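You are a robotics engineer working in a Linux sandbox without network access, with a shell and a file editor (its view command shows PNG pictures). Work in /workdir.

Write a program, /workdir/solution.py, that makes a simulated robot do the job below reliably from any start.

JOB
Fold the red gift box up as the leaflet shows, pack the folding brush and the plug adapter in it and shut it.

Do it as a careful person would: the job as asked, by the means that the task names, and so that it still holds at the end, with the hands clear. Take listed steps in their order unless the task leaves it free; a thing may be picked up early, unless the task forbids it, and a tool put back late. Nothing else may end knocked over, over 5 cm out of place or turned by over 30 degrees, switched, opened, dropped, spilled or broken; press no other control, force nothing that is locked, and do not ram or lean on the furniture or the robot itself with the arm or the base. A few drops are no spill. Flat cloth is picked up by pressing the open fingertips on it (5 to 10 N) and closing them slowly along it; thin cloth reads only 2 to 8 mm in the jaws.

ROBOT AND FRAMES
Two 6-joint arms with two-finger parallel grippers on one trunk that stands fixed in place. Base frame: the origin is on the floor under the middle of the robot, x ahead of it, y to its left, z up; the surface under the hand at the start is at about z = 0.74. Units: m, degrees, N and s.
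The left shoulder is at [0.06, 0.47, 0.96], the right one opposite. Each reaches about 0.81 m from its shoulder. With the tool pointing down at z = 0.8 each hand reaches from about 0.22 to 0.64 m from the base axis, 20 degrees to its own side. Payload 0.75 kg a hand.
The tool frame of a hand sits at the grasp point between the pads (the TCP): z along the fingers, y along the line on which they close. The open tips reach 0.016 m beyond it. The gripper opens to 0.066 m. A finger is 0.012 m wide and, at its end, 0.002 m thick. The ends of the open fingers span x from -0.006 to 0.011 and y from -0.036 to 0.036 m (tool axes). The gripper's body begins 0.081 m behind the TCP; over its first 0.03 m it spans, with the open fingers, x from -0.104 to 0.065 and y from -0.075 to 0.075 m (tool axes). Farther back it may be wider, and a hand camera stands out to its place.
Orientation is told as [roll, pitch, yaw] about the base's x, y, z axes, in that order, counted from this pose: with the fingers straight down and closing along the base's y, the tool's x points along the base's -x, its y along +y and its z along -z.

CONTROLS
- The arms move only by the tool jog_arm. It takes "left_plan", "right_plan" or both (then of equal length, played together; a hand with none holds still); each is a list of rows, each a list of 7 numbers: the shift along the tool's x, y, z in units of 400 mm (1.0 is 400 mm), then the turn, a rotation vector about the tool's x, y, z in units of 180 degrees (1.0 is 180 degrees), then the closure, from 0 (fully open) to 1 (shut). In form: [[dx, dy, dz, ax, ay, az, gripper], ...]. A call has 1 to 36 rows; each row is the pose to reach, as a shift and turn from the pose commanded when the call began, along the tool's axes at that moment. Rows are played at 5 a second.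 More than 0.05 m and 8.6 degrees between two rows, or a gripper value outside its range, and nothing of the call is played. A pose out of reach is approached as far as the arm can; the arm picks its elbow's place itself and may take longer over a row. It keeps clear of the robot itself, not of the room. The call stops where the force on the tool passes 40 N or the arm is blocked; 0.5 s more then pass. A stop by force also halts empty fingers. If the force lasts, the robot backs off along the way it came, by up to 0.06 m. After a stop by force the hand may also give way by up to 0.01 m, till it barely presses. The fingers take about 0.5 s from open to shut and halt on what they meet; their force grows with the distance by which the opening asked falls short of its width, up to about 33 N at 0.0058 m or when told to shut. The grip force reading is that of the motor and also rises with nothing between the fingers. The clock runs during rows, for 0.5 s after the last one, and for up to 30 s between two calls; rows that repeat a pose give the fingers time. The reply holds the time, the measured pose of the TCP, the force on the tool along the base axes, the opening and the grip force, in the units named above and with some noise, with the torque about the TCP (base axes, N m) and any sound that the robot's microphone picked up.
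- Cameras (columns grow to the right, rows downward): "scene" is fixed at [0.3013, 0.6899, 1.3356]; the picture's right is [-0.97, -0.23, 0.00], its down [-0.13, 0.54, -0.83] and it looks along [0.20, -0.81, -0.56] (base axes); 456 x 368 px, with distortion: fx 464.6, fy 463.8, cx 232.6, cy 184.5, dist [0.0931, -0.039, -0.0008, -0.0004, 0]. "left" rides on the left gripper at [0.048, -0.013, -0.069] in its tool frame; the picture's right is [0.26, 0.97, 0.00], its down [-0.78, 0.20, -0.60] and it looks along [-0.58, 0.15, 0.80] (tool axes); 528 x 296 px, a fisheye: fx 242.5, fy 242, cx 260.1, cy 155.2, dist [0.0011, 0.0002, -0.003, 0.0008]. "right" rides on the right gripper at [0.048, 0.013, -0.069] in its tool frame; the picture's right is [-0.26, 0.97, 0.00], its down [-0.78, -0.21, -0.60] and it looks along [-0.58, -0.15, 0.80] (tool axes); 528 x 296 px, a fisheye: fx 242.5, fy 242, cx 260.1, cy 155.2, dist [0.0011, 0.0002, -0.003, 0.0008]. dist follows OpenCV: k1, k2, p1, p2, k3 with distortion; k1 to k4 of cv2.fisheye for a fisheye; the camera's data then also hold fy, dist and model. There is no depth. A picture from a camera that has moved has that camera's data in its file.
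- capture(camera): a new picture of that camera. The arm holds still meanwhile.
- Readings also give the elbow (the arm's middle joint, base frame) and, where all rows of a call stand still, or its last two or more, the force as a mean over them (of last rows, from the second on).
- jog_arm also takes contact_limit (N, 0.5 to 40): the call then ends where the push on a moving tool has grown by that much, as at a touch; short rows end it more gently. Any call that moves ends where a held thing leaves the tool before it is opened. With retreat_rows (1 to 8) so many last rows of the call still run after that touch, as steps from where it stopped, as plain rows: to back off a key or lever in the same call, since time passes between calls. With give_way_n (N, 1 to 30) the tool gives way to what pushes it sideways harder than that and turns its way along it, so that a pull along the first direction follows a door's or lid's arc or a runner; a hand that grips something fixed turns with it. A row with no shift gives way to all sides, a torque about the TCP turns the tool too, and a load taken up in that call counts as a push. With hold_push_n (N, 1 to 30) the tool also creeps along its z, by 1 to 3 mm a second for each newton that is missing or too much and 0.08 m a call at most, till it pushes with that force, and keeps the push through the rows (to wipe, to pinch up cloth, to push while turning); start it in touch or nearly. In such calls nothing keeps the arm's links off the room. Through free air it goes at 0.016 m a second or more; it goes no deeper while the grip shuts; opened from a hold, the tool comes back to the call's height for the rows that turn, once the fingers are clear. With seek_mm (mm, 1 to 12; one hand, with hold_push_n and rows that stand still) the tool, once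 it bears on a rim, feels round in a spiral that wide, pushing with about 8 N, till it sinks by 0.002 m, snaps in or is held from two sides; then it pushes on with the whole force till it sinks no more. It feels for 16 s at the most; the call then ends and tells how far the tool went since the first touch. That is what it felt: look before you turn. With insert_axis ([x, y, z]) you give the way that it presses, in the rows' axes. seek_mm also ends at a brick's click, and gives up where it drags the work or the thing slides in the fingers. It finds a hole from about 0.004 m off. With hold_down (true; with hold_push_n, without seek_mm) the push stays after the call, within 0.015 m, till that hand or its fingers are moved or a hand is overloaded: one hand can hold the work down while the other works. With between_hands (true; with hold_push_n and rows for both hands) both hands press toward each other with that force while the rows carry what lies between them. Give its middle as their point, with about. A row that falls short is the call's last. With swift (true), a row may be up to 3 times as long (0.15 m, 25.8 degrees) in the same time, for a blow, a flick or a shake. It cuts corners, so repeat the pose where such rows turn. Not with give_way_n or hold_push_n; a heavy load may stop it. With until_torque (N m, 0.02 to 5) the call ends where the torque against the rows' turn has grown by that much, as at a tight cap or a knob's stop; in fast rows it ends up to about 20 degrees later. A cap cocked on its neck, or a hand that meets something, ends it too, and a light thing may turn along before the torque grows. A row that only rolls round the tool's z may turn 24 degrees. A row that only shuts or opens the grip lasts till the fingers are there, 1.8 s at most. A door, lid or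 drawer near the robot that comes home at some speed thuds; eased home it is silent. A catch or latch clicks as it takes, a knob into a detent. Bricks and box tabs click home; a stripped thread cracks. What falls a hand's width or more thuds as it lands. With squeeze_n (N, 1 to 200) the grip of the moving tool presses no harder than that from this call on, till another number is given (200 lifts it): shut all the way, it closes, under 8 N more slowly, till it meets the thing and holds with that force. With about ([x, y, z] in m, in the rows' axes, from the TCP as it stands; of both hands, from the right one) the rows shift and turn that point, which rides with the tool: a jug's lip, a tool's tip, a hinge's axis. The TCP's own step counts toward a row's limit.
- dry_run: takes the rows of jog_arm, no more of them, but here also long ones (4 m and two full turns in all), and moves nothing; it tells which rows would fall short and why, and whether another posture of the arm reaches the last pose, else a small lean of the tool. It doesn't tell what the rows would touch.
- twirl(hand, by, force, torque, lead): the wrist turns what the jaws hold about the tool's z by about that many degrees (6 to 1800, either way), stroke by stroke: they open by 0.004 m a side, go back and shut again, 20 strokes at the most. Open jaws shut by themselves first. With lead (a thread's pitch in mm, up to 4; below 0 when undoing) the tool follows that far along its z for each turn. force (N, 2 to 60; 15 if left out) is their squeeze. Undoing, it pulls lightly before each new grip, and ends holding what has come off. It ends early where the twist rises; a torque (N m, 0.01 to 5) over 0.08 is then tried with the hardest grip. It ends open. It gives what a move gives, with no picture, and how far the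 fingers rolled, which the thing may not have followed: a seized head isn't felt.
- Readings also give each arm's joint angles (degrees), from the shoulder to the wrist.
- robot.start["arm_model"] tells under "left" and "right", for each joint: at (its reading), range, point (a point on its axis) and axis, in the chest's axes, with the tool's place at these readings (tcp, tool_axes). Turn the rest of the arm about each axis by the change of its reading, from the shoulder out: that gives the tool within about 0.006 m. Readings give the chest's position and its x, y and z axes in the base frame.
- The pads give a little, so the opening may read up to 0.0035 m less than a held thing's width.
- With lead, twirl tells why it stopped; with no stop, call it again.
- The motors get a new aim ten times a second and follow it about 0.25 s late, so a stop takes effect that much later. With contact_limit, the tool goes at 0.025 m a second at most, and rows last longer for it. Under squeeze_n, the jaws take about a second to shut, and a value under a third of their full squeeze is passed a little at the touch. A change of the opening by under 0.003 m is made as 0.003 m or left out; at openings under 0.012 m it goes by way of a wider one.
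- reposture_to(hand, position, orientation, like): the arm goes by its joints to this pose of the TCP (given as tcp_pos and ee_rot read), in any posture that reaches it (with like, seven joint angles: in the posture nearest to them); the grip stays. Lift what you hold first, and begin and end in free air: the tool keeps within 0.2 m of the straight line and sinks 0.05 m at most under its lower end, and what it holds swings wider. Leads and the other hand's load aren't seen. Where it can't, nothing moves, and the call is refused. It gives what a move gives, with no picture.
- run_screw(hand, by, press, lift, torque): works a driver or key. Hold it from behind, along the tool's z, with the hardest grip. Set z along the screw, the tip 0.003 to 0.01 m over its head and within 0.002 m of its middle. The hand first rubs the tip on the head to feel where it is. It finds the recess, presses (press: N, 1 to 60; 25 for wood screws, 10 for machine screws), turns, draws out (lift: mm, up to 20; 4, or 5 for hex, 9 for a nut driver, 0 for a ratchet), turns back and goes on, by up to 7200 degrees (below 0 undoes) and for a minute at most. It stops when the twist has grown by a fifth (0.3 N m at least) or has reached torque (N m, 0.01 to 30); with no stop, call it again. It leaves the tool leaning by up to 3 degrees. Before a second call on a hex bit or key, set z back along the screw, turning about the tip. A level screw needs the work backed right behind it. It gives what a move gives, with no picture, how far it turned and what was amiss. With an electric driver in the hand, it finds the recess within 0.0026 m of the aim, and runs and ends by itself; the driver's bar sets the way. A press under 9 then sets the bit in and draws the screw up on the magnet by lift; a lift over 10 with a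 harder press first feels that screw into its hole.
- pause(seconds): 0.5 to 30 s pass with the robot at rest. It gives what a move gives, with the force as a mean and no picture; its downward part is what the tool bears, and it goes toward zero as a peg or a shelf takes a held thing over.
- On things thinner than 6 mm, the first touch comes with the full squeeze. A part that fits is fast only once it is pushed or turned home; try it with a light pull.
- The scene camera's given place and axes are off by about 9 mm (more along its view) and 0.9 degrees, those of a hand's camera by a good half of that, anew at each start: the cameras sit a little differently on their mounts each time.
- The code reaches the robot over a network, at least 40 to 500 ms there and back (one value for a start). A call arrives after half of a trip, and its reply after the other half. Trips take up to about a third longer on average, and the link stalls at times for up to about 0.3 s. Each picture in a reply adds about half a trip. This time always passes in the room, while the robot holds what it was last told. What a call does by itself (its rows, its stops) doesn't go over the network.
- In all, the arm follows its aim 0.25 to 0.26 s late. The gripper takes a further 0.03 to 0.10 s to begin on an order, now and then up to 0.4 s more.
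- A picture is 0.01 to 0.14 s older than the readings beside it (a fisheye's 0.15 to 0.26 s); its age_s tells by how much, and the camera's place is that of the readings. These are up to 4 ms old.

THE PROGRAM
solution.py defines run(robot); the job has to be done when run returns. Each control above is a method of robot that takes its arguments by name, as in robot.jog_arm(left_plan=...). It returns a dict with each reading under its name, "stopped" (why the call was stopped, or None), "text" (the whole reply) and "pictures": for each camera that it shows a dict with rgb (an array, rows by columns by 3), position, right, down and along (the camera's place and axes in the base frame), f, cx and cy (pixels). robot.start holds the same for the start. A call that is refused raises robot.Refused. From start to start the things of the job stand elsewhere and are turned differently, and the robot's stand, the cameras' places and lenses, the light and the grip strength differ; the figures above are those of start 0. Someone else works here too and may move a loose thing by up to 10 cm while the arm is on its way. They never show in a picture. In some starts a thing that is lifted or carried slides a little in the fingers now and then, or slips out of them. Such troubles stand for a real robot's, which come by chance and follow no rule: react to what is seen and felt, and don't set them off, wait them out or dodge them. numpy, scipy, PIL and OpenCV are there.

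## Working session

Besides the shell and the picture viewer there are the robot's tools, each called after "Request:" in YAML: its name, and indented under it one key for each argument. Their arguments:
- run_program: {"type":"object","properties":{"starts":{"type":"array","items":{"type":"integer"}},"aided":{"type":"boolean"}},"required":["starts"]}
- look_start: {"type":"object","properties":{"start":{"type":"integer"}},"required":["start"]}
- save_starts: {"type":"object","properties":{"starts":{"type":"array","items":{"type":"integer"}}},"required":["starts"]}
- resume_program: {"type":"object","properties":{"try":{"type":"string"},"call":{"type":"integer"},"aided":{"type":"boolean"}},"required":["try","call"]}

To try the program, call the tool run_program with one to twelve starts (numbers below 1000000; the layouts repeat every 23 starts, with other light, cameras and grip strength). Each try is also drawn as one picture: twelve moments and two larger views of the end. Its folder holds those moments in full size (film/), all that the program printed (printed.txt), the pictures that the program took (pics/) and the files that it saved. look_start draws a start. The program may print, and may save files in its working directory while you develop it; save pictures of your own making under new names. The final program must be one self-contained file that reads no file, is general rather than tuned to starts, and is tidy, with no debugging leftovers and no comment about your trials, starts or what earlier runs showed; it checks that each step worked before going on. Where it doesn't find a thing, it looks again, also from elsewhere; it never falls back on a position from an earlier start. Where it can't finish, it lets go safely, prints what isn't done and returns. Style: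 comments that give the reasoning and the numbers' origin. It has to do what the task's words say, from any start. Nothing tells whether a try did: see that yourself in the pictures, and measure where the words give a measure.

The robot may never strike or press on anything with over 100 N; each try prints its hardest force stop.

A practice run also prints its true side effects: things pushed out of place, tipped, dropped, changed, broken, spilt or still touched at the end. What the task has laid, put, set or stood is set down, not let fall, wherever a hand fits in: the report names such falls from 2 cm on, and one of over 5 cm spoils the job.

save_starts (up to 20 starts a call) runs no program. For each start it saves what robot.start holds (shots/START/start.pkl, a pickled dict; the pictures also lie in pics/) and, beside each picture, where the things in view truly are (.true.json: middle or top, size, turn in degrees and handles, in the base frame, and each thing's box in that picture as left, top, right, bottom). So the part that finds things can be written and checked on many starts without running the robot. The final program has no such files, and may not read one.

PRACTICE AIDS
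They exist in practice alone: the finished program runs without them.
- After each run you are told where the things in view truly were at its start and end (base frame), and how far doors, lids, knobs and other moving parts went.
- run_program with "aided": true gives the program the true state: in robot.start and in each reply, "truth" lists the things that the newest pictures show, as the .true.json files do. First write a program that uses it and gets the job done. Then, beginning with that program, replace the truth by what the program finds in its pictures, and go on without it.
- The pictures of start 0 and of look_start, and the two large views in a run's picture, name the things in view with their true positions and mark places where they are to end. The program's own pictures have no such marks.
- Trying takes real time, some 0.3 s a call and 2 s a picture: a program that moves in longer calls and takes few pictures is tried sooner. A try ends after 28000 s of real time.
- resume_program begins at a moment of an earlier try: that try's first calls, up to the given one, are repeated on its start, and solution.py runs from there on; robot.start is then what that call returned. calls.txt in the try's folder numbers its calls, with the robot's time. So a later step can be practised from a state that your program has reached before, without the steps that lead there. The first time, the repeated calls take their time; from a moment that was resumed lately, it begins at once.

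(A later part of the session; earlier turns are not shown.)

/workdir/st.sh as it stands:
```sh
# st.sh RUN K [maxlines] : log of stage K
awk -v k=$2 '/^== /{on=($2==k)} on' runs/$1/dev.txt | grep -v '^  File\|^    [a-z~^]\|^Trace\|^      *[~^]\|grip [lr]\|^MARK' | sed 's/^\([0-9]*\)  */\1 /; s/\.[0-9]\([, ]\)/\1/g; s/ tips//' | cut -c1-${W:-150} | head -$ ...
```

```bash
cd /workdir; cat src/shut.py; cat src/main.py
```

```text
# ---------------------------------------------------------------- shutting

def two_tips(one, other, ahead, spin):
    """The hand with its fingertips at two places, pointing as near to `ahead` as they allow."""
    y = unit(one - other) * spin
    z = unit(ahead - y * (ahead @ y))
    return pose(np.transpose([np.cross(y, z), y, z]), (one + other) / 2) @ FINGERTIP


def on_flap(box, x, reach, off=0):
    """A place on the flap's outer face, `reach` mm from its crease."""
    return box.point("flap", x, PANELS["flap"].distance + reach, -off)


def on_lid(box, x, reach, off=0):
    return box.point("lid", x, PANELS["lid"].distance + reach, -off)


def over_corner(box, spin, back, lid, gap=18):
    """The nearly shut fingers astride the outer corner between lid and flap."""
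    slope, flap = back + lid - 90, box["flap"] + 5
    roll = np.clip(slope + flap / 2, 40, 80)
    reach = min(20 + max(0, flap - 60) / 6, gap * np.sin(np.radians(roll - slope)) / np.sin(np.radians(flap)))
    tip = on_flap(box.but(back=back, lid=lid, flap=flap), 0, reach)
    return straddle(pose(p=tip) @ turn(2, 90), roll - 90, gap, spin)


def crease_lid(bench, _):
    """Bend the lid's crease a little, so that it and not the back wall gives when the lid is shut.

    One hand clamps the front wall. The other leads the lid's end round, which keeps the box from tipping.
    With a bend much over 35 degrees the back wall would lag behind, and the wings would come down on the ears.
    """
    box = bench.box
    keys = [(box["back"] - 10, 0), (65, 0), (88, 0), (90, 18), (90, 30 + 4 * bench.failures), (45, 14)]

    def path(spin, keys):
        return np.array([over_corner(box, spin, *key) for key in keys])

    # Leaning out by 42 degrees, the clamp stays clear of the flap.
    clamps = [straddle(move(0, -63, 50) @ turn(2, -90), -42, 24, spin, -12) for spin in SPINS]
    arm, spin, hold = bench.station([Way(spin, path(spin, keys), 18) for spin in SPINS],
                                    [Way(None, np.array([T @ move(0, 0, -35), T]), 26) for T in clamps])
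    holder = bench.other(arm)
    bench.approach(holder, hold.poses[0], 36)
    bench.work(holder, hold.poses[1])
    if bench.grip(holder, holder.goal, 8, push=1) < 5:
        raise Trouble("the front wall was missed")
    bench.approach(arm, path(spin, keys)[0], 18)
    bench.expect(back=45, lid=17)
    bench.work(arm, *path(spin, steps(keys[:4], 6)))
    bench.work(arm, *path(spin, steps(keys[3:5], 6)), hold=SET)
    bench.work(arm, *path(spin, steps(keys[4:], 10)))
    bench.leave(arm)
    bench.park(arm)
    bench.release(holder, 44)
    bench.leave(holder)


def at_wing(box, side, back, lid, out, up=0, gap=64):
    """One fingertip on the flap's back, `up` mm off it; the other on a wing's back, `out` mm off upright."""
    box = box.but(back=back, lid=lid)
    upper, across = on_flap(box, side * 47.5, 8, up), (86 + out - 47.5) / 1000
    toward = unit((on_lid(box, 0, 88, -37.5) - upper) * (0, 1, 1))
    lower = upper + side * across * X + toward * np.sqrt((gap / 1000) ** 2 - across ** 2)
    return two_tips(upper, lower, np.array([-0.97 * side, 0.26, -0.8]), -side)


def at_back(box, lid, up=0, gap=60):
    """One fingertip keeps the lid from rising past that angle; the other backs the box against the tucking."""
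    upper = on_lid(box.but(back=90, lid=lid), -35, 53)
    behind = 0.0665 - upper[1]
    lower = upper + (0, behind, -np.sqrt((gap / 1000) ** 2 - behind ** 2))
    ahead = 0.94 * np.cross(unit(lower - upper), X) + 0.34 * X
    return move(0, up / 2, up) @ two_tips(upper, lower, ahead, -1) @ move(0, 0, -1.5)


def at_flap(box, lid, flap, over, reach, off=0, gap=62):
    """One fingertip on the flap's back and the other `over` mm above the lid."""
    box = box.but(back=90, lid=lid, flap=flap)
    lower, frame = on_flap(box, 20, reach, off), box.frames()["lid"]
    rise = np.clip((apply(inv(frame), lower)[2] * 1000 + over) / gap, -1, 1)
    upper = lower - gap / 1000 * (rise * frame[:3, 2] + np.sqrt(1 - rise ** 2) * frame[:3, 1])
    ahead = 0.88 * np.cross(unit(upper - lower), X) - 0.47 * X
    return move(0, 0, 2.8) @ two_tips(upper, lower, ahead, 1)


# Back wall, lid and the wings' play: the wings are pressed in before they reach the sides,
# and let go once they are between them.
WINGS_IN = [(60, 27, 22), (70, 35, 22), (70, 35, 0), (78, 45, 0), (86, 54, 0), (89, 60, 0), (90, 63, 5), (90, 63, 22)]
# Lid, flap, the upper finger's height and the lower one's place: the flap is bent well
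# under, so that its edge passes behind the front wall as the lid comes down.
FLAP_IN = [(60, 70, 15, 33), (60, 95, 5, 33), (60, 117, 2, 33), (63, 117, 0, 33), (66, 114, 0, 33), (71, 106, 0, 28)]


def tuck_lid(bench, _):
    """Both hands bring the lid over with its wings pressed in; then one holds it and one tucks the flap."""
    box = bench.box
    wings_in = box["back"] > 72 and box["lid"] > 42
    keys = WINGS_IN[-1:] if wings_in else [(box["back"] - 10, box["lid"], 22), (box["back"], box["lid"], 22), *WINGS_IN]
    flap_keys = [(60, min(box["flap"], 60), 25, 33), *FLAP_IN]

    def cup(side, keys, up=0):
        return np.array([at_wing(box, side, *key, up) for key in keys])

    tucking = [at_flap(box, *flap_keys[0], off=5), *(at_flap(box, *key) for key in flap_keys)]
    backing = [at_back(box, 62, 30), at_back(box, 62), at_back(box, 86)]
    tucker = bench.station([Way(None, np.array([*cup(1, keys), *cup(1, keys[-1:], 25), *tucking]), 64, slice(0))],
                           [Way(None, np.array([*cup(-1, keys), *cup(-1, keys[-1:], 25), *backing]), 64)])[0]
    backer = bench.other(tucker)
    if not wings_in:
        bench.approach(tucker, cup(1, keys)[0], 64)
        bench.approach(backer, cup(-1, keys)[0], 64)
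        bench.expect(back=90, lid=63, **dict.fromkeys(WINGS, 90))
        for k in range(len(keys) - 1):
            bench.together([(arm, arm.ik(bench.box.pose @ cup(side, steps(keys[k:k + 2], 7))), None, 0.0)
                            for side, arm in ((1, tucker), (-1, backer))], hold=1)
        bench.work(backer, *cup(-1, keys[-1:], 25))
    bench.approach(backer, backing[0], 60)
    bench.expect(back=90, lid=63)
    bench.work(backer, backing[1], step=0.005, hold=1)
    if not wings_in:
        bench.work(tucker, *cup(1, keys[-1:], 25))
    bench.approach(tucker, tucking[0], 62)
    bench.expect(lid=84, flap=92)
    inward = bench.box.pose[:3, 1]
    for start, end in zip(flap_keys, flap_keys[1:]):
        push = 2 * inward * (end[1] > 80) - 3 * Z * (end[2] < 1)
        bench.work(tucker, *(at_flap(box, *key) for key in steps([start, end], 5)), push=push, hold=1)
    # The flap's edge is only 10 mm down yet: the lid would spring up with the finger that leaves it.
    bench.work(backer, at_back(box, 73), step=0.003, push=2, hold=1)
    away = pose(p=0.01 * (Z - inward)) @ tucker.goal
    bench.go(tucker, away, move(0, 0, 25) @ away, step=0.005)
    bench.leave(tucker)
    bench.work(backer, *(at_back(box, lid) for lid in np.linspace(75, 86, 6)), push=3, hold=3)
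    bench.leave(backer, bench.box.pose @ at_back(box, 86, 45))


def press_lid(bench, _):
    """Push the lid level with shut fingertips near its front edge."""
    box = bench.box

    def at(heading, lid):
        return pressing(1000 * on_lid(box.but(lid=lid), 0, 108), heading, 20, 0, 0)

    start, level = box["lid"] - 12, 180.5 - box["back"]
    arm, heading, _ = bench.station([Way(heading, np.array([at(heading, start), at(heading, level)]), 0)
                                     for heading in range(0, 360, 30)])
    bench.approach(arm, at(heading, start), 0)
    bench.expect(lid=level, flap=90)
    bench.work(arm, *(at(heading, lid) for lid in np.linspace(start, level, 14)), push=1 + bench.failures, hold=SET)
    bench.leave(arm)


# ----------------------------------------------------------------- the job

def stages(bench):
    """The leaflet's steps: what is to be done, by which step, to what, and how it shows to be done."""
    def past(angle):
        return lambda name: bench.box[name] > angle

    return [("raise the sides", raise_panel, SIDES, past(55)),
            ("set the sides upright", overbend_side, SIDES, past(78)),
            ("fold the ears in", fold_ear, EARS, past(65)),
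            ("crease the front wall", crease_front, ["front"], past(15)),
            ("raise it and roll the inner wall over", roll_inner_wall, ["front"], past(84)),
            ("press its tabs home", press_tabs, ["tabs"], lambda _: bench.clicks >= TABS),
            ("raise the lid's wings", raise_panel, WINGS, past(50)),
            ("raise the flap and the back wall", raise_back, ["back"], past(25)),
            ("pack the brush and the adapter", pack_item, list(KINDS), lambda name: packed(bench, name)),
            ("crease the lid", crease_lid, ["lid"], past(12)),
            ("tuck the wings and the flap in", tuck_lid, ["flap", *WINGS], past(82)),
            ("press the lid flush", press_lid, ["lid"], lambda _: bench.box["back"] + bench.box["lid"] > 178.5)]


def run(robot):
    bench = Worker(robot)
    todo = stages(bench)
    try:
        bench.survey(bench.calibrate())
        while todo:
            bench.persist(*todo[0][1:])
            todo.pop(0)
        print("The box is folded, packed and shut.")
    except (Trouble, ValueError, IndexError, np.linalg.LinAlgError) as trouble:
        bench.back_off()
        print(f"Giving up: {trouble}. Not done: {'; '.join(stage[0] for stage in todo)}.")
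```

```bash
cd /workdir; W=150 sh st.sh 107_start34 10 70 | tail -26; W=150 sh st.sh 107_start34 11 22; grep -n "tips" devrun.py | head
```

```text
777 r off 1,-0,1 -48,-43,123 -86,-25,75 F -5,6,2 gap 63 (406 51 78.7) back~81 lid=59 flap=41 RW=92 LW=92
778 l off 1,-2,2 89,-30,74 47,-50,115 F 2,6,2 gap 63 (406 51 78.7) back~81 lid=62 flap=42 RW=87 LW=88
778 r off 1,-2,2 -48,-49,115 -91,-30,73 F -4,5,2 gap 63 (406 51 78.7) back~81 lid=62 flap=42 RW=87 LW=88
779 l off 0,-2,1 106,-41,96 46,-50,115 F 4,10,1 gap 63 (405 51 78.7) back~81 lid=62 flap=42 RW=87 LW=88
779 r off 1,-1,1 -48,-50,115 -107,-42,96 F -6,4,2 gap 63 (405 51 78.7) back~81 lid=62 flap=42 RW=87 LW=88
780 r off 1,-0,0 -48,-54,138 -108,-47,119 F -0,0,-3 gap 62 (405 51 78.7) back~81 lid=62 flap=42 RW=87 LW=88
781 r off 1,-1,-0 -48,-54,188 -108,-47,169 F 3,-1,-2 gap 62 (405 51 78.8) back~81 lid=62 flap=42 RW=87 LW=88
782 r off 1,0,-2 -53,115,111 -53,68,150 F 7,1,-3 gap 60 (405 51 78.8) back=90 lid=62 flap=42 RW=87 LW=88
784 r off 0,-1,1 -37,83,78 -37,37,116 F -6,1,2 gap 60 (405 51 78.7) back=90 lid=62 flap=42 RW=87 LW=88
785 r off 1,-0,1 -36,68,48 -36,22,87 F -5,1,2 gap 60 (405 51 78.7) back=90 lid=62 flap=42 RW=87 LW=88
786 l off -1,-0,-0 105,-46,119 45,-54,138 F -1,-0,-2 gap 62 (405 51 78.7) back=90 lid=60 flap=42 RW=87 LW=88
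787 l off -0,-1,-1 105,-48,168 46,-55,187 F 4,10,-2 gap 62 (405 51 78.9) back=90 lid=60 flap=42 RW=87 LW=88
788 l off -0,-0,-2 18,-10,186 17,-72,172 F -5,-11,-0 gap 62 (406 52 78.9) back=90 lid=60 flap=42 RW=87 LW=88
790 l off -1,0,-0 16,-9,137 16,-71,123 F 1,-0,1 gap 62 (406 52 78.8) back=90 lid=60 flap=42 RW=87 LW=88
791 l off 0,-2,3 17,-7,126 17,-66,106 F -4,-10,-0 gap 63 (406 52 79.3) back=90 lid=61 flap=63 RW=87 LW=88
792 l off 1,-1,3 17,7,107 16,-55,97 F -3,-10,0 gap 63 (405 53 79.6) back=89 lid=61 flap=92 RW=87 LW=88
793 l off 3,-3,3 18,16,96 16,-47,93 F -0,-8,-1 gap 63 (404 54 80.7) back=88 lid=63 flap=108 RW=87 LW=88
794 l off 3,-1,-1 19,16,87 16,-46,83 F 4,2,3 gap 63 (404 55 80.9) back=86 lid=69 flap=111 RW=87 LW=88
795 l off 2,1,-2 17,15,85 15,-47,76 F 3,4,3 gap 63 (404 55 80.9) back=86 lid=71 flap=111 RW=87 LW=88
796 l off 0,3,-1 16,12,82 14,-50,72 F 5,6,4 gap 64 (404 55 80.8) back=87 lid=72 flap=108 RW=88 LW=88
797 r off 1,4,2 -36,72,46 -38,22,78 F -2,1,-1 gap 60 (404 55 80.9) back=88 lid=72 flap=108 RW=88 LW=88
798 l off 1,-1,-1 15,-2,117 12,-64,108 F -0,-0,-3 gap 62 (404 55 81.4) back=88 lid=72 flap=98 RW=88 LW=88
799 l off 1,-0,-0 33,-7,152 31,-70,143 F -1,-1,-4 gap 62 (404 55 81.4) back=88 lid=72 flap=98 RW=88 LW=88
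800 r off 2,1,2 -35,70,39 -38,17,67 F -4,2,5 gap 60 (404 56 81.6) back=87 lid=86 flap=92 RW=88 LW=88
801 r off -0,0,-0 -36,91,81 -39,38,109 F 3,-0,-4 gap 60 (404 55 81.4) back=87 lid=86 flap=92 RW=88 LW=88
807 look 0.004 0.004 0.004 (405 56 81.5) back=87 lid=87 flap=94 RW=90 LW=90 | err 2 1 -0 RFE-4 RBE-4
== 11 press the lid flush
807 station L 150
811 glance l 0.001 -0 0 0 
813 l off -0,-1,1 1,-39,62 1,-39,62 F -1,-1,3 gap 0 (405 55 81.3) back=88 lid=92 flap=88 RW=88 LW=88
814 l off 1,-0,1 13,-45,99 13,-45,99 F -0,-1,-3 gap 0 (405 55 81.3) back=88 lid=92 flap=88 RW=88 LW=88
818 look 0.004 0.004 0.004 (406 56 81.2) back=87 lid=93 flap=90 RW=90 LW=90 | err 2 1 -0 RFE-4 RBE-4
52:        print(s.calls,tag,a.hand[0],'off',f((T[:3,3]-D[:3,3])*1000),'tips',f(P[0],1),f(P[1],1),'F',f(F[:3,:3]@a.force),'gap %.1f'%a.gap,brief(s.true))
```

```bash
cd /workdir; cat src/station.py
```

```text
# ------------------------------------------------ where and how to do a step
# The arms reach only parts of the blank, so each step offers its ways as paths in the box's
# frame, and the box is moved when none of them can be followed where it lies.

# `shared` picks the poses during which the other hand holds the box; `rising` names the panels
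# that leave the table; `suits` may rule out arms and places.
Way = namedtuple("Way", "choice poses gap shared rising suits", defaults=[slice(None), (), lambda arm, frame: True])
Plan = namedtuple("Plan", "merit arm way hold")
ENOUGH, PLENTY = 6, 20            # degrees or mm to spare along a way


def straddle(hinge, roll, gap, spin, out=0, along=0, up=0):
    """One fingertip at a crease and the other `gap` farther out, rolled up about the first."""
    return (hinge @ move(out, along, up) @ turn(1, -roll) @ turn(2, -90 * spin) @ DOWN
            @ move(0, spin * gap / 2, 0) @ FINGERTIP)


def pressing(place, heading, tilt, spin, gap):
    """The fingertips down on a place (mm), the hand leaning back from `heading`."""
    T = move(*place) @ turn(2, heading) @ turn(1, -tilt) @ DOWN @ turn(2, spin) @ FINGERTIP
    return move(0, 0, place[2] - 1000 * apply(T, np.vstack(hand_parts(gap)[:2]))[:, 2].min()) @ T


def raised(box):
    """Points on the card that stands off the table."""
    points = box.points()
    return points[points[:, 2] > 0.008]


def off_stand(frames, points):
    """Distance (mm) of card from the robot's stand, which overhangs the table: only flat card fits under it."""
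    return 1000 * (apply(frames, points)[..., 0].min(-1, initial=1) - STAND[0])


def holds(boxes, places, gap, tilts=(12, 22, 32)):
    """Ways to press the blank down at one of the places, clear of its walls in each of these states."""
    walls, ways = np.vstack([raised(box) for box in boxes]), []
    for place, heading, tilt, spin in product(places, range(0, 360, 15), tilts, (0, 180)):
        T = pressing((*place, CARD), heading, tilt, spin, gap)
        poses = np.array([T @ move(0, 0, -30), T])
        if hand_distance(poses, gap, walls).min() > 4:
            ways.append(Way(None, poses, gap))
    return ways


def wall_grips(box):
    """Ways to pinch a standing wall from above: over it, around it and shut on it."""
    ways = []
    for name, spin in product(SIDES + ["front"] * int(box.locked), (1, -1)):
        thick, lean = 10 if name == "front" else CARD, 57 * np.cos(np.radians(box[name]))
        inside, gap = min(lean, 0) + CARD / 2 - thick - 8, abs(lean) + thick + 16
        poses = np.array([straddle(box.hinge(name), 0, gap, spin, inside, up=up) for up in (70, 12)]
                         + [straddle(box.hinge(name), 0, thick, spin, CARD / 2 - thick, up=12)])
        if box[name] > 55 and hand_distance(poses, gap, box.points(family("lid"))).min() > 10:
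            ways.append(Way(name, poses, gap))
    return ways


def partners(way, offers):
    """The other hand's offers that keep clear of a way: the ways, their poses and their distances."""
    if offers is None:
        return None
    poses = np.array([offer.poses for offer in offers])
    hand = apply(way.poses[way.shared], hand_points(way.gap)).reshape(-1, 3)
    room = np.array([hand_distance(offer.poses[-1], offer.gap, hand) for offer in offers])
    keep = np.flatnonzero(room > 5)
    return [offers[k] for k in keep], poses[keep], room[keep]


class Worker(Bench):
    """Chooses among ways, moves the box to suit them, and has the moves that all steps share."""

    holder = None                 # the arm that last held the box down
    failures = 0                  # how often the present step has been tried in vain
    berth = 4                     # mm by which the card is to pass other things

    def ease(self, arm, T, gap, scenery):
        """What the arm has to spare along true poses: to its limits, the stand, the table's edge and things."""
        q = arm.ik(T)
        slack = arm.slack(q)
        if slack < 0:
            return slack
        return min(slack, arm.off_stand(q, gap).min() + 5, 1000 * (T[:, 1, 3].min() - self.edge) - 15,
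                   hand_distance(T, gap, scenery).min() - 4)

    def plan(self, frame, options, scenery):
        """The best arm, way and hold with the box at `frame`, or None."""
        best = Plan(0, None, None, None)
        for arm, (way, offers) in product(self.arms, options):
            ease = min(self.ease(arm, frame @ way.poses, way.gap, scenery), PLENTY)
            if ease < ENOUGH or off_stand(frame, self.box.points(way.rising)) < 0 or not way.suits(arm, frame):
                continue
            if offers is None:
                best = max(best, Plan(ease + PLENTY, arm, way, None), key=lambda plan: plan.merit)
                continue
            other, (hold_ways, poses, room) = self.other(arm), offers
            joints, room = other.ik(frame @ poses), np.minimum(room, PLENTY)
            slack = np.minimum(other.slack(joints), ease)
            bounds = (slack + room) * (slack >= ENOUGH)
            for k in np.argsort(-bounds)[:8]:
                if bounds[k] > best.merit:
                    hold = hold_ways[k]
                    both = min(ease, self.ease(other, frame @ hold.poses, hold.gap, scenery))
                    links = np.vstack(other.parts(joints[k, -1], hold.gap)[-2:])
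                    free = np.all(arm.clearance(arm.ik(frame @ way.poses[way.shared]), way.gap, links) > 10)
                    if free and both >= ENOUGH and both + room[k] > best.merit:
                        best = Plan(both + room[k], arm, way, hold)
        return best if best.arm else None

    def better_place(self, options, scenery):
        """The places by which to slide the box, weighing the way against what is then to spare; or None."""
        box, distance = self.box, distance_map(scenery)
        card = box.points()
        low = card[card[:, 2] < 0.07]
        walls = card[(card[:, 2] > 0.008) & (card[:, 2] < STAND[1] - TABLE)]

        def margins(frames):
            points = apply(frames, low)
            # Flat panels may jut 25 mm over the table's edge, and reach 65 mm under the stand.
            # The leaflets lean along the far side, from x = 0.66 m on at the nearest.
            return np.stack([distance[cells_of(points)].min(-1) - self.berth,
                             1000 * (points[..., 1].min(-1) - self.edge) + 25, 660 - 1000 * points[..., 0].max(-1),
                             off_stand(frames, low) + 65, off_stand(frames, walls)], -1)

        def free(start, end):
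            return np.all(margins(polyline([start, end], 0.005, 1)) > now - 1)

        def cost_from(place):
            return np.hypot(x - place["x"], y - place["y"]) / 25 + np.abs(wrap(yaw - place["yaw"])) / (10 if box.locked else 4)

        # A flat blank can be dragged but not turned: the fingertips have too little leverage on it.
        yaws = range(-180, 180, 10) if wall_grips(box) else [box["yaw"]]
        x, y, yaw = np.array(list(product(range(250, 460, 15), range(-290, 200, 20), yaws))).T
        places, cost, now = box.but(x=x, y=y, yaw=yaw).pose, cost_from(box), np.minimum(margins(box.pose), 0)
        room, best, blocked = np.zeros(len(places)), (-np.inf, None), (-np.inf, None)
        for batch in np.array_split(np.argsort(cost), 60):
            if 2 * PLENTY - cost[batch[0]] < best[0]:
                break
            room[batch] = margins(places[batch]).min(-1)
            batch = batch[room[batch] > 0]
            slack = np.max([arm.slack(arm.ik(places[batch, None] @ way.poses))
                            * (off_stand(places[batch], box.points(way.rising)[::2]) > 6)
                            for arm, (way, _) in product(self.arms, options)], 0)
            for k, spare, price in zip(batch, slack, cost[batch] + np.maximum(15 - room[batch], 0) / 3):
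                if spare >= ENOUGH + 2 and min(spare, PLENTY) + PLENTY - price > best[0]:
                    plan = self.plan(places[k], options, scenery)
                    if plan and plan.merit - price > best[0] and free(box.pose, places[k]):
                        best = plan.merit - price, [places[k]]
                    elif plan and plan.merit - price > blocked[0]:
                        blocked = plan.merit - price, places[k]
        if best[1] is None and blocked[1] is not None:
            # There is no straight way, so the box goes by a roomy place between.
            detours = np.argsort(cost + cost_from(box.at(blocked[1])) - np.minimum(room, 20) / 4)
            return next(([via, blocked[1]] for via in places[detours[room[detours] > 0][:600]]
                         if free(via, blocked[1]) and free(box.pose, via)), None)
        return best[1]

    def shift_box(self, goal, scenery):
        """Slide the box toward a pose, as far as one grip goes: by a wall or, while flat, by pressing on it."""
        path, best = polyline([self.box.pose, goal], 0.012, 3), ((1, 0),)
        for grips in (wall_grips(self.box), holds([self.box], [(0, 0), (0, 185)][:1 + (not self.box["back"])], 66, (12,))):
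            for arm, grip in product(self.arms, grips):
                if self.ease(arm, path[0] @ grip.poses, grip.gap, scenery) > 2:
                    eases = np.array([self.ease(arm, F @ grip.poses, grip.gap, scenery) for F in path] + [0])
                    count = np.argmax(eases <= 2)
                    best = max(best, ((count, eases[:count].min()), arm, grip), key=lambda entry: entry[0])
            if best[0][0] > 1:
                break
        else:
            raise Trouble("the box cannot be taken hold of to move it")
        (count, _), arm, grip = best
        self.clear_for(arm, path[:count] @ grip.poses[-1], grip.gap)
        self.approach(arm, grip.poses[0], grip.gap)
        self.work(arm, grip.poses[1])
        F = path[count - 1]
        if grip.choice:
            if self.grip(arm, self.box.pose @ grip.poses[2], 15) < 1.2:
                raise Trouble("the wall was missed")
            try:
                self.go(arm, *path[1:count] @ grip.poses[2], hold=2)
            finally:
                if apart(arm.now, F @ grip.poses[2])[0] > 0.006:
                    self.berth += 8       # it has run into something that the survey made too small
                self.box = self.box.at(arm.now @ inv(grip.poses[2]))
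        else:
            # Fingertips slip on card unless they press hard, and then they lag: so they also push ahead.
            self.go(arm, arm.goal, push=8, hold=1)
            ahead = (F @ grip.poses[1] - arm.goal)[:3, 3]
            self.go(arm, *path[1:count] @ grip.poses[1], push=3.5 * unit(ahead) - 8 * Z, degrees=3, hold=2)
            self.box = self.box.at(F)
        self.release(arm, grip.gap, self.box.pose @ grip.poses[1])
        self.leave(arm, self.box.pose @ grip.poses[0])
        self.look()

    def station(self, ways, offers=None):
        """Choose an arm and one of the ways, and for the other arm one of the offers; move the box if need be."""
        if self.failures > 1:     # the way that seems best has not worked, so others get their turn
            ways = [ways[k] for k in np.random.default_rng(self.failures).permutation(len(ways))[::2]]
        options = [(way, partners(way, offers)) for way in ways]
        options = [(way, offers) for way, offers in options if offers is None or offers[0]]
        for _ in range(7):
            scenery = self.scenery()
            plan = self.plan(self.box.pose, options, scenery)
            if plan:
                self.clear_for(plan.arm, self.box.pose @ plan.way.poses, plan.way.gap)
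                return plan.arm, plan.way.choice, plan.hold
            if places := self.better_place(options, scenery):
                self.shift_box(places[0], scenery)
            elif not make_room(self, options):
                break
        raise Trouble("the box cannot be got to where the next step is within reach")

    # ---- shared moves

    def clear_for(self, arm, poses, gap):
        """Send the other hand away if it is near this arm's path."""
        other, q = self.other(arm), arm.ik(poses)
        if not other.busy and hand_distance(other.goal, other.gap, np.vstack([np.vstack(arm.parts(k, gap)) for k in q])) < 40:
            self.park(other)

    def work(self, arm, *poses, **how):
        """Follow poses in the box's frame."""
        self.go(arm, *self.box.pose @ np.array(poses), **how)

    def approach(self, arm, T, gap):
        """Come to a pose in the box's frame and, unless the other hand has the box, make sure it is there."""
        self.reach(arm, self.box.pose @ T, gap)
        arm.busy = True
        if not self.other(arm).busy:
            self.glance(arm)

    def hold(self, arm, way, force):
        self.holder = arm
        self.approach(arm, way.poses[0], way.gap)
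        self.work(arm, way.poses[1], step=0.008)
        self.go(arm, arm.goal, push=force, hold=1)

    def grip(self, arm, T, squeeze, push=0.0, least=4):
        """Shut the fingers with that force (N) till they go no farther or are within `least`. Gives the opening."""
        for _ in range(6):
            before = arm.gap
            self.go(arm, T, gap=0, push=push, hold=4, squeeze_n=squeeze)
            if abs(arm.gap - before) < 1.5 or arm.gap < least:
                break
        return arm.gap

    def release(self, arm, gap, T=None):
        if abs(arm.gap - gap) > 3:
            self.go(arm, arm.goal if T is None else T, gap=gap, hold=5, squeeze_n=200)

    def leave(self, arm, T=None):
        """Draw the hand off, by default along its fingers."""
        self.go(arm, arm.goal @ move(0, 0, -40) if T is None else T)
        arm.busy = False

    def anchor(self, arm, T):
        """The hand has drawn the blank along, and stands at that pose in its frame."""
        shift = 1000 * (arm.now - self.box.pose @ T)[:, 3]
        self.box = self.box.but(x=self.box["x"] + shift[0], y=self.box["y"] + shift[1])

    def back_off(self):
        """After trouble: let go of the card and get the hands off it."""
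        for arm in sorted(self.arms, key=lambda arm: arm is self.holder):
            moves = [lambda: self.release(arm, min(arm.gap + 16, 66)), lambda: self.leave(arm),
                     lambda: self.go(arm, move(0, 0, 40) @ arm.goal)]
            for step in moves * arm.busy:
                try:
                    step()
                except Trouble:
                    pass
            arm.busy = False

    def persist(self, step, names, done):
        """Repeat a step, which sees to one of the names, until a look shows all of them done."""
        self.failures = tries = 0
        while todo := [name for name in names if not done(name)]:
            tries += 1
            if self.failures > 5 or tries > 12:
                raise Trouble(f"it did not work with: {', '.join(todo)}".replace("_", " "))
            try:
                step(self, todo)
            except Trouble as trouble:
                print(f"Starting the step over: {trouble}.")
                self.back_off()
            self.look()
            self.failures += not any(map(done, todo))
```

```bash
cd /workdir; for d in runs/089_* runs/094_* runs/099_* runs/106_* runs/107_*; do [ -f $d/dev.txt ] || continue; printf "%s " $(basename $d); awk '/^== /{on=($2==10)} on' $d/dev.txt | grep -E " r off " | awk '{print}' | grep -E "back=(8[5-9]|9[0-2])" | sed -n 3p | sed 's/^\([0-9]*\)  */\1 /; s/\.[0-9]\([, ]\)/\1/g; s/ tips//' | cut -c1-75 | tr '\n' ' '; awk '/^== /{on=($2==10)} on' $d/dev.txt | grep -o "flap=[0-9]*" | cut -d= -f2 | sort -n | tail -1; done; head -5 runs/107_start32/dev.txt | cut -c1-400; head -4 runs/107_start34/dev.txt | cut -c1-400
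```

```text
089_start11 810 r off 2,4,2 -34,69,46 -35,19,79 F -2,3,-1 gap 59 (385 51 80.1) back=90  115
089_start4 828 r off -0,-1,0 -39,96,77 -38,50,116 F -5,0,2 gap 60 (405 30 78.2) back=9 114
089_start5 798 r off 1,1,0 -36,67,48 -35,22,86 F -7,2,3 gap 59 (388 50 79.0) back=90 l 112
089_start6 777 r off 1,4,0 -33,65,44 -35,15,76 F -2,2,-1 gap 59 (379 52 80.6) back=90  104
089_start7 795 r off 1,5,0 -37,71,44 -39,21,77 F -1,1,-2 gap 59 (383 54 80.9) back=90  107
089_start9 865 r off 0,-2,-0 -40,93,77 -39,47,115 F -7,1,2 gap 59 (415 47 77.7) back=9 113
094_start13 827 r off 1,3,2 -37,71,45 -40,21,78 F -1,1,-0 gap 59 (402 54 82.2) back=90  110
094_start14 778 r off -0,-0,0 -32,84,77 -32,38,116 F -5,1,2 gap 59 (385 27 79.4) back=9 110
094_start15 799 r off 2,1,0 -47,121,114 -47,75,152 F 7,-0,-2 gap 60 (394 26 79.7) back= 113
094_start16 094_start17 744 r off 0,1,-0 -36,71,47 -35,25,86 F -7,2,2 gap 60 (410 68 78.3) back=90  112
094_start18 815 r off -0,3,0 -38,72,44 -39,22,77 F -3,3,-0 gap 59 (383 13 81.1) back=86 106
099_start0 851 r off -1,0,-1 -35,78,46 -34,31,84 F -5,1,2 gap 60 (393 21 77.7) back=90 101
099_start16 099_start19 818 r off 0,-1,0 -38,86,77 -37,40,116 F -4,2,2 gap 60 (390 28 77.9) back=90 109
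099_start20 835 r off -1,-1,1 -42,95,79 -41,49,117 F -5,1,1 gap 59 (398 29 77.4) back=9 109
099_start21 782 r off -0,2,1 -40,87,78 -39,40,117 F -6,1,1 gap 60 (387 32 79.3) back=90 112
099_start22 824 r off -1,0,-0 -28,94,77 -28,48,115 F -6,2,1 gap 59 (396 17 77.2) back=9 104
106_start1 788 r off 0,4,0 -35,68,44 -37,18,76 F -2,2,-2 gap 58 (378 70 80.6) back=90  106
106_start2 729 r off 2,2,0 -29,76,44 -35,26,77 F 1,1,-3 gap 59 (390 52 85.7) back=87 l 104
106_start26 801 r off 0,0,1 -74,145,143 -71,99,181 F 7,0,-2 gap 59 (400 47 76.2) back=9 115
106_start33 803 r off 2,2,1 -34,65,45 -36,14,77 F -2,2,-2 gap 60 (379 14 82.8) back=89  111
106_start39 772 r off 1,4,1 -34,73,45 -36,23,77 F 0,1,-1 gap 60 (385 50 81.1) back=90 l 109
106_start8 857 r off 1,3,1 -36,68,44 -38,18,77 F -1,2,-1 gap 60 (400 52 80.8) back=89  109
107_start23 830 r off -1,3,-0 -23,71,44 -30,22,76 F -0,1,-2 gap 59 (379 44 85.6) back=8 97
107_start27 830 r off 0,2,-0 -35,76,44 -37,25,76 F -1,1,-1 gap 59 (394 51 80.4) back=90 109
107_start28 809 r off 1,-1,-1 -33,87,77 -33,41,115 F -7,0,2 gap 59 (395 49 79.0) back=9 110
107_start29 745 r off -1,1,0 -41,89,77 -38,42,116 F -7,1,1 gap 61 (391 46 74.9) back=90 113
107_start30 795 r off 1,3,1 -39,71,45 -41,21,77 F -1,3,-1 gap 59 (386 54 80.9) back=90  112
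107_start32 782 r off -0,1,0 -35,80,48 -37,34,86 F -3,0,3 gap 59 (394 47 80.4) back=90  97
107_start34 785 r off 1,-0,1 -36,68,48 -36,22,87 F -5,1,2 gap 60 (405 51 78.7) back=90  111
107_start35 824 r off -0,-0,-0 -34,85,47 -34,40,85 F -6,0,2 gap 59 (402 46 79.3) back=9 106
107_start36 768 r off 1,4,2 -36,71,46 -38,21,79 F -2,2,-0 gap 60 (388 55 81.3) back=90  113
107_start37 805 r off 1,-1,1 -34,78,78 -33,32,117 F -5,1,2 gap 60 (385 28 78.5) back=90 111
   find fold 0.76 [605.   43.8]
   find plug 0.71 [ 554.3 -155.9]
(316 -138 -17.4)  | err -4 -0 -0.4  edge -0.304
MARK s0 110 pics 35 wall 76 cpu 27 sim 192
== 0 raise the sides
   find fold 0.73 [582.9  54.2]
   find plug 0.71 [ 591.1 -216.1]
(303 -40 -9.6)  | err 1 2 0.4  edge -0.300
MARK s0 107 pics 35 wall 69 cpu 27 sim 175
```

```bash
cd /workdir; cat src/arm.py; cat src/calibrate.py
```

```text
# -------------------------------------------------------------------- arms

class Trouble(Exception):
    """A step did not go as planned."""


DOWN = turn(1, 180)
LINKS = 0.3059, 0.3, 0.2          # upper arm, forearm, wrist to TCP (arm_model)
KINK = np.radians(11.31)          # the upper arm's bend: its angle less the shoulder's reading
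LIMITS = np.radians([[-175, -92.7, -9.3, -175, -105, -175], [175, 81.3, 166.7, 175, 126, 175]])
STIFFNESS = np.degrees([0.9, 4.6, 4.0, 0.6, 0.65, 0.18])  # N m / rad, from pressing on the table
JOINTS = [0, 1, 3, 4, 5, 6]       # of the seven readings; the third never moves


class Arm:
    """Kinematics and servo model of one arm.

    `err` holds what the readings don't know: the base's turn and shift (6), the joints'
    zero errors (6) and the camera's mount (6). Poses that include it are called true.
    """

    def __init__(self, hand, start):
        self.hand = hand
        self.mirror = np.array([-1, 1, 1, -1, 1, -1]) if hand == "left" else np.ones(6)
        self.kink = np.array([0, KINK, -KINK, 0, 0, 0])
        self.shoulder = np.add(start["arm_model"][hand]["point"][1], start["chest position"])
        self.err = np.zeros(18)
        self.update(start)
        self.mount = inv(self.read) @ camera_pose(start["pictures"][hand])
        self.command = self.read      # the pose last commanded
        self.aim = self.q             # the joints that command is to give
        self.sense = np.zeros(6)      # the way each joint last moved
        self.closure = 0.0
        self.load = None              # the held item's middle in the tool frame, and its half sizes (mm)
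        self.busy = False             # at work, and not to be sent out of the way

    def update(self, reply):
        R = Rotation.from_euler("xyz", reply[self.hand + "_ee_rot"], degrees=True).as_matrix()
        self.read = pose(R, reply[self.hand + "_tcp_pos"]) @ DOWN
        q = np.radians(reply[self.hand + "_joint angles"])[JOINTS] * self.mirror + self.kink
        self.q = self.refine(q, self.read)
        self.gap = 1000 * reply[self.hand + "_finger_gap"]
        self.force = np.array(reply.get(self.hand + "_mean force", reply[self.hand + "_force"]))

    def chain(self, q, err):
        """Frames after each joint, and the tool's."""
        q = np.asarray(q) + err[6:12]
        T, frames = pose(p=self.shoulder) @ twist(err), []
        for i, (axis, length) in enumerate(zip((2, 1, 1, 2, 1, 2), (0, 0, LINKS[0], LINKS[1], 0, 0))):
            T = T @ pose(p=length * Z) @ about(axis, q[..., i])
            frames.append(T)
        return frames + [T @ pose(p=LINKS[2] * Z)]

    def fk(self, q, err=None):
        return self.chain(q, self.err if err is None else err)[-1]

    def nominal(self, q):
        return self.fk(q, np.zeros(18))

    def axes(self, q):
        """Origins and axes of the joints, and the tool's pose."""
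        frames = self.chain(q, np.zeros(18))
        axes = [T[:3, k] for T, k in zip(frames, (2, 1, 1, 2, 1, 2))]
        return np.array(frames)[:6, :3, 3], np.array(axes), frames[-1]

    def refine(self, q, read):
        """The joint readings are rounded to 0.1 degrees; the pose reading is finer."""
        at, axes, T = self.axes(q)
        J = np.vstack([np.cross(axes, T[:3, 3] - at).T, 0.1 * axes.T])
        e = np.r_[read[:3, 3] - T[:3, 3], 0.1 * rotvec(read[:3, :3] @ T[:3, :3].T)]
        return q + np.linalg.solve(J.T @ J + 1e-4 * np.eye(6), J.T @ e)

    def ik(self, T):
        """Joints for true poses, elbow up and wrist not flipped; NaN where out of reach."""
        T = inv(pose(p=self.shoulder) @ twist(self.err)) @ T
        x, y, z = np.moveaxis(T[..., :3, 3] - LINKS[2] * T[..., :3, 2], -1, 0)
        a, b = LINKS[:2]
        cos = (x * x + y * y + z * z - a * a - b * b) / (2 * a * b)
        bend = np.arccos(np.where(np.abs(cos) < 1, cos, np.nan))
        waist = np.arctan2(y, x)
        lift = np.arctan2(np.hypot(x, y), z) - np.arctan2(b * np.sin(bend), a + b * np.cos(bend))
        M = about(1, -lift - bend) @ about(2, -waist) @ T
        wrist = [np.arctan2(M[..., 1, 2], M[..., 0, 2]), np.arccos(np.clip(M[..., 2, 2], -1, 1)),
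                 np.arctan2(M[..., 2, 1], -M[..., 2, 0])]
        return np.stack([waist, lift, bend] + wrist, -1) - self.err[6:12]

    def slack(self, q):
        """Degrees left along a joint path (last but one axis) to a limit or a singular posture."""
        room = np.degrees(np.minimum(q - LIMITS[0], LIMITS[1] - q))
        room[..., 1] *= 2         # a degree at the shoulder is worth more than one at the wrist
        room[..., 2] = np.minimum(room[..., 2], np.degrees(q[..., 2]) - 15)
        room[..., 4] = np.minimum(room[..., 4], np.degrees(q[..., 4]) - 8)
        jump = np.abs(np.diff(q, axis=-2)).max((-1, -2), initial=0) > 2.2
        return np.where(jump, -99, np.nan_to_num(room, nan=-99).min((-1, -2)))

    @property
    def now(self):
        return self.fk(self.q)

    @property
    def goal(self):
        return self.fk(self.aim)

    @property
    def empty(self):
        return self.gap < 66 * (1 - self.closure) + 1.5

    def heading(self, points):
        """The direction (degrees) from the shoulder to points."""
        x, y, _ = np.moveaxis(points - self.shoulder, -1, 0)
        return np.degrees(np.arctan2(y, x))

    def camera(self, q, err=None):
        err = self.err if err is None else err
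        return self.fk(q, err) @ self.mount @ twist(err[12:])

    def parts(self, q, gap):
        """Points that span the hand's parts, the forearm and the upper arm."""
        frames = self.chain(q, self.err)
        return [apply(frames[-1], p) for p in hand_parts(gap)] + [apply(frames[i], LINK_POINTS) for i in (2, 1)]

    def off_stand(self, q, gap):
        """Distance (mm) of the hand from the limit at the robot's stand, which goes by the readings."""
        hand = apply(self.nominal(q), hand_points(gap))
        return 1000 * np.maximum(hand[..., 0] - STAND[0], hand[..., 2] - STAND[1]).min(-1)

    def clearance(self, q, gap, points):
        """Least distance (mm) of hand, load and forearm from the points and the stand, for each posture."""
        frames = self.chain(q, self.err)
        p = apply(inv(frames[2]), points)
        p[..., 2] -= np.clip(p[..., 2], 0, LINKS[1])
        forearm = 1000 * np.linalg.norm(p, axis=-1).min(-1, initial=1) - 45
        # The stand's limit has its own margin, so it weighs less than real things.
        stand = self.off_stand(q, gap)
        stand = np.where(stand > 0, 10 + 3 * stand, stand)
        distances = [hand_distance(frames[-1], gap, points), forearm, stand]
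        if self.load:
            outside = 1000 * np.abs(apply(inv(frames[-1] @ self.load[0]), points)) - self.load[1]
            distances.append(block(*np.moveaxis(outside, -1, 0)).min(-1))
        return np.min(distances, 0)

    def play_of(self, q):
        """How far each joint sags under the links' weight, and the friction band by which it trails.

        Masses and bands were fitted to free moves.
        """
        at, axes, T = self.axes(q)
        weight = np.zeros(6)
        for mass, centre, n in ((0.8, (at[1] + at[2]) / 2, 2), (0.75, (at[2] + at[4]) / 2, 4),
                                (0.75, apply(T, mm(-15, 0, -120)), 6), (0.1, apply(T, mm(0, 0, -148)), 5)):
            weight[:n] += np.sum(axes[:n] * np.cross(centre - at[:n], -9.81 * mass * Z), 1)
        return (np.radians([0, 0.158, 0.18, 0.65, 0.45, 0]) * weight,
                np.radians([0.26, 0.13 + 0.08 * abs(weight[1]), 0.45, 0.12, 0.09, 0.22]))

    def lead(self, q, push):
        """The command that brings the soft joints to q and has them push with that force (N)."""
        at, axes, T = self.axes(q)
        sag, band = self.play_of(q)
        self.sense = np.clip(self.sense + (q - self.aim) / np.radians(0.08), -1, 1)
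        self.aim = q
        return q - sag + self.sense * band + np.cross(axes, T[:3, 3] - at) @ push / STIFFNESS

    def note_stop(self):
        """A stop makes the measured pose the command; by the time of the reading, the arm has sagged from it."""
        sag, band = self.play_of(self.q)
        self.command = self.nominal(self.q - sag + np.clip(sag, -band, band))


def closure_for(gap):
    return float(np.clip(1 - gap / 66, 0, 1))


class Body:
    """Plays paths of true poses on the robot and takes pictures."""

    def __init__(self, robot):
        self.robot = robot
        self.arms = [Arm(hand, robot.start) for hand in ("left", "right")]
        self.reply = robot.start
        self.clicks = 0           # how many have been heard

    def call(self, control, **arguments):
        try:
            reply = getattr(self.robot, control)(**arguments)
        except self.robot.Refused as refusal:
            raise Trouble(f"{control} was refused: {refusal}")
        self.clicks += "".join(re.findall("heard:.*", reply["text"])).count("click")
        if "left_tcp_pos" in reply:
            self.reply = reply
            for arm in self.arms:
                arm.update(reply)
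        return reply

    def sync(self, arm, q):
        """Go to joints q close by. Rows are relative to the last command; this makes it known exactly."""
        q = arm.lead(q, np.zeros(3))
        T = arm.nominal(q)
        like = np.zeros(7)
        like[JOINTS] = np.degrees((q - arm.kink) * arm.mirror)
        angles = Rotation.from_matrix((T @ DOWN)[:3, :3]).as_euler("xyz", degrees=True)
        self.call("reposture_to", hand=arm.hand, position=T[:3, 3].tolist(), orientation=angles.tolist(),
                  like=like.tolist())
        arm.command = T

    def play(self, arm, joints, gap=None, push=0.0, hold=0, **options):
        self.together([(arm, joints, gap, push)], hold, **options)

    def together(self, tracks, hold=0, **options):
        """Play equally long tracks (arm, joints, gaps in mm, push in N: downward or a vector)."""
        arms, paths = [track[0] for track in tracks], []
        for arm, joints, gap, push in tracks:
            gaps = np.broadcast_to(66 * (1 - arm.closure) if gap is None else gap, len(joints))
            push = -push * Z if np.isscalar(push) else push
            paths.append([(arm.nominal(arm.lead(q, push)), closure_for(g)) for q, g in zip(joints, gaps)])
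        rows, last = [], [arm.command for arm in arms]
        for goals in zip(*paths):
            n = max(len(polyline([A, B], 0.048, 8.3)) - 1 for A, (B, _) in zip(last, goals))
            rows += [[(between(A, B, k / n), c) for A, (B, c) in zip(last, goals)] for k in range(1, n + 1)]
            last = [B for B, _ in goals]
        rows += rows[-1:] * hold
        while rows:
            plans = {arm.hand + "_plan": [] for arm in arms}
            for row in rows[:36]:
                for arm, (T, closure) in zip(arms, row):
                    D = inv(arm.command) @ T
                    plans[arm.hand + "_plan"].append([*D[:3, 3] / 0.4, *rotvec(D[:3, :3]) / np.pi, closure])
            stopped = self.call("jog_arm", **{k: np.array(v).tolist() for k, v in plans.items()}, **options)["stopped"]
            for arm, (T, closure) in zip(arms, row):
                arm.command, arm.closure = T, closure
                if stopped:
                    arm.note_stop()
            # Card that snaps over between the fingers ends a call as a lost load would; then the rest follows.
            snapped = re.search(r"row (\d+).*left the tool", stopped or "")
            if stopped and (not snapped or any(arm.load for arm in arms)):
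                for arm in arms:
                    arm.aim = arm.q
                raise Trouble(f"the arm was stopped: {stopped}")
            rows = rows[min(int(snapped[1]), len(rows) - 1) if snapped else 36:]

    def go(self, arm, *poses, step=0.015, degrees=5, **how):
        """Follow straight pieces through true poses."""
        joints = arm.ik(polyline([arm.goal, *poses], step, degrees))
        if arm.slack(joints) < -4:
            raise Trouble(f"the {arm.hand} arm cannot follow its path")
        self.play(arm, joints[1:], **how)

    def swing(self, arm, *postures, **how):
        """Go through postures along straight lines in joint space."""
        corners = [arm.aim, *postures]
        dense = np.vstack([np.linspace(a, b, int(np.abs(b - a).max() / 0.015) + 2) for a, b in zip(corners, postures)])
        poses, keep = arm.fk(dense), [0]
        for i in range(1, len(dense)):
            d, a = apart(poses[keep[-1]], poses[i])
            if d > 0.03 or a > 6.5:
                keep.append(i)
        self.play(arm, np.vstack([dense[keep[1:]], postures[-1]]), **how)

    def wait(self, seconds):
        self.call("pause", seconds=seconds)

    def picture(self, arm=None):
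        name = arm.hand if arm else "scene"
        pic = dict(self.call("capture", camera=name)["pictures"][name], arm=arm)
        if arm:
            pic.update(q=arm.refine(arm.q, camera_pose(pic) @ inv(arm.mount)), gap=arm.gap)
        return pic


# ------------------------------------------------------------- calibration
# The flat blank is a known target: each picture of it tells where a hand's camera truly
# is, and a dozen of them give the 18 errors of that arm.

# How large the errors come (rad, m): base, joint zeros of shoulder to wrist, camera mount.
ERROR_SIZES = np.repeat([0.01, 0.005, 0.015, 0.05, 0.008, 0.005], 3)
# What those errors can't explain, such as play and flexing (rad, m).
PLAY = np.repeat([0.004, 0.0008], 3)

Sight = namedtuple("Sight", "q camera weight")


def small_twists(D):
    return np.concatenate([rotvec(D[..., :3, :3]), D[..., :3, 3]], -1)


def sight_of(view, box):
    camera, information, met = locate_camera(view, box)
    if met >= 45:
        doubt = np.linalg.inv(information) + np.diag(PLAY ** 2)
        return Sight(view.pic["q"], camera, np.linalg.cholesky(np.linalg.inv(doubt)).T)


def fit_errors(sights, box):
    """Set the arms' errors from their sights. Gives the blank's place and each arm's number of good sights."""
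    stacks = {arm: [np.array(column) for column in zip(*rows)] for arm, rows in sights.items() if rows}

    def split(x):
        return box.but(x=x[0], y=x[1], yaw=x[2]), x[3:].reshape(-1, 18) * ERROR_SIZES

    def misses(x):
        placed, errors = split(x)
        return [(weight @ small_twists(inv(placed.pose @ camera) @ arm.camera(q, err))[..., None])[..., 0]
                for (arm, (q, camera, weight)), err in zip(stacks.items(), errors)]

    x = np.concatenate([[box["x"], box["y"], box["yaw"]]] + [arm.err / ERROR_SIZES for arm in stacks])
    x = least_squares(lambda x: np.r_[np.vstack(misses(x)).ravel(), x[3:]], x, loss="cauchy", f_scale=2.5,
                      ftol=1e-4).x
    placed, errors = split(x)
    for arm, err in zip(stacks, errors):
        arm.err = err
    return placed, [int(np.sum(np.linalg.norm(miss, axis=1) < 6)) for miss in misses(x)]


def telling_postures(arm, pic, box, things, count, seed):
    """Postures over the blank that together tell the most about the arm's errors, in a short order."""
    random, n = np.random.default_rng(seed).uniform, 5000
    aims = apply(box.pose, np.c_[random(-0.12, 0.12, n), random(-0.15, 0.25, n), np.zeros(n)])
    T = (pose(p=aims) @ turn(2, arm.heading(aims) + random(-70, 70, n)) @ turn(1, -random(0, 60, n)) @ DOWN
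         @ turn(2, random(-180, 180, n)) @ turn(1, 12) @ move(0, 0, -random(110, 230, n)))
    q = arm.ik(T)
    near = np.linalg.norm(T[:, :2, 3] - apply(box.pose, mm(0, 50, 0))[:2], axis=1) < 0.23
    high = apply(T, hand_points(66)[::3])[..., 2].min(1) > TABLE + 0.085
    q = q[(arm.slack(q[:, None]) > 10) & near & high & (T[:, 0, 3] > 0.2)]
    cameras = arm.camera(q)
    # The fingers fill the lower two fifths of the picture.
    uv = project(pic, apply(inv(cameras) @ box.pose, box.points()[::20]))
    seen = ((uv > 0) & (uv < np.multiply(pic["rgb"].shape[1::-1], (1, 0.6)))).all(-1).mean(1)
    q = q[np.argsort(-seen)[:250]]
    q = q[arm.clearance(q, 66, things) > 50]
    steps = [small_twists(inv(arm.camera(q)) @ arm.camera(q, arm.err + step)) for step in np.diag(ERROR_SIZES) / 100]
    J = np.stack(steps, -1) * 100 / PLAY[:, None]
    gains, known, chosen = np.swapaxes(J, 1, 2) @ J, np.eye(18), []
    for _ in range(count):
        worth = np.linalg.slogdet(known + gains)[1]
        worth[chosen] = 0
        chosen.append(worth.argmax())
        known = known + gains[chosen[-1]]
    return sorted(q[chosen], key=lambda q: q[3] + q[5])
```

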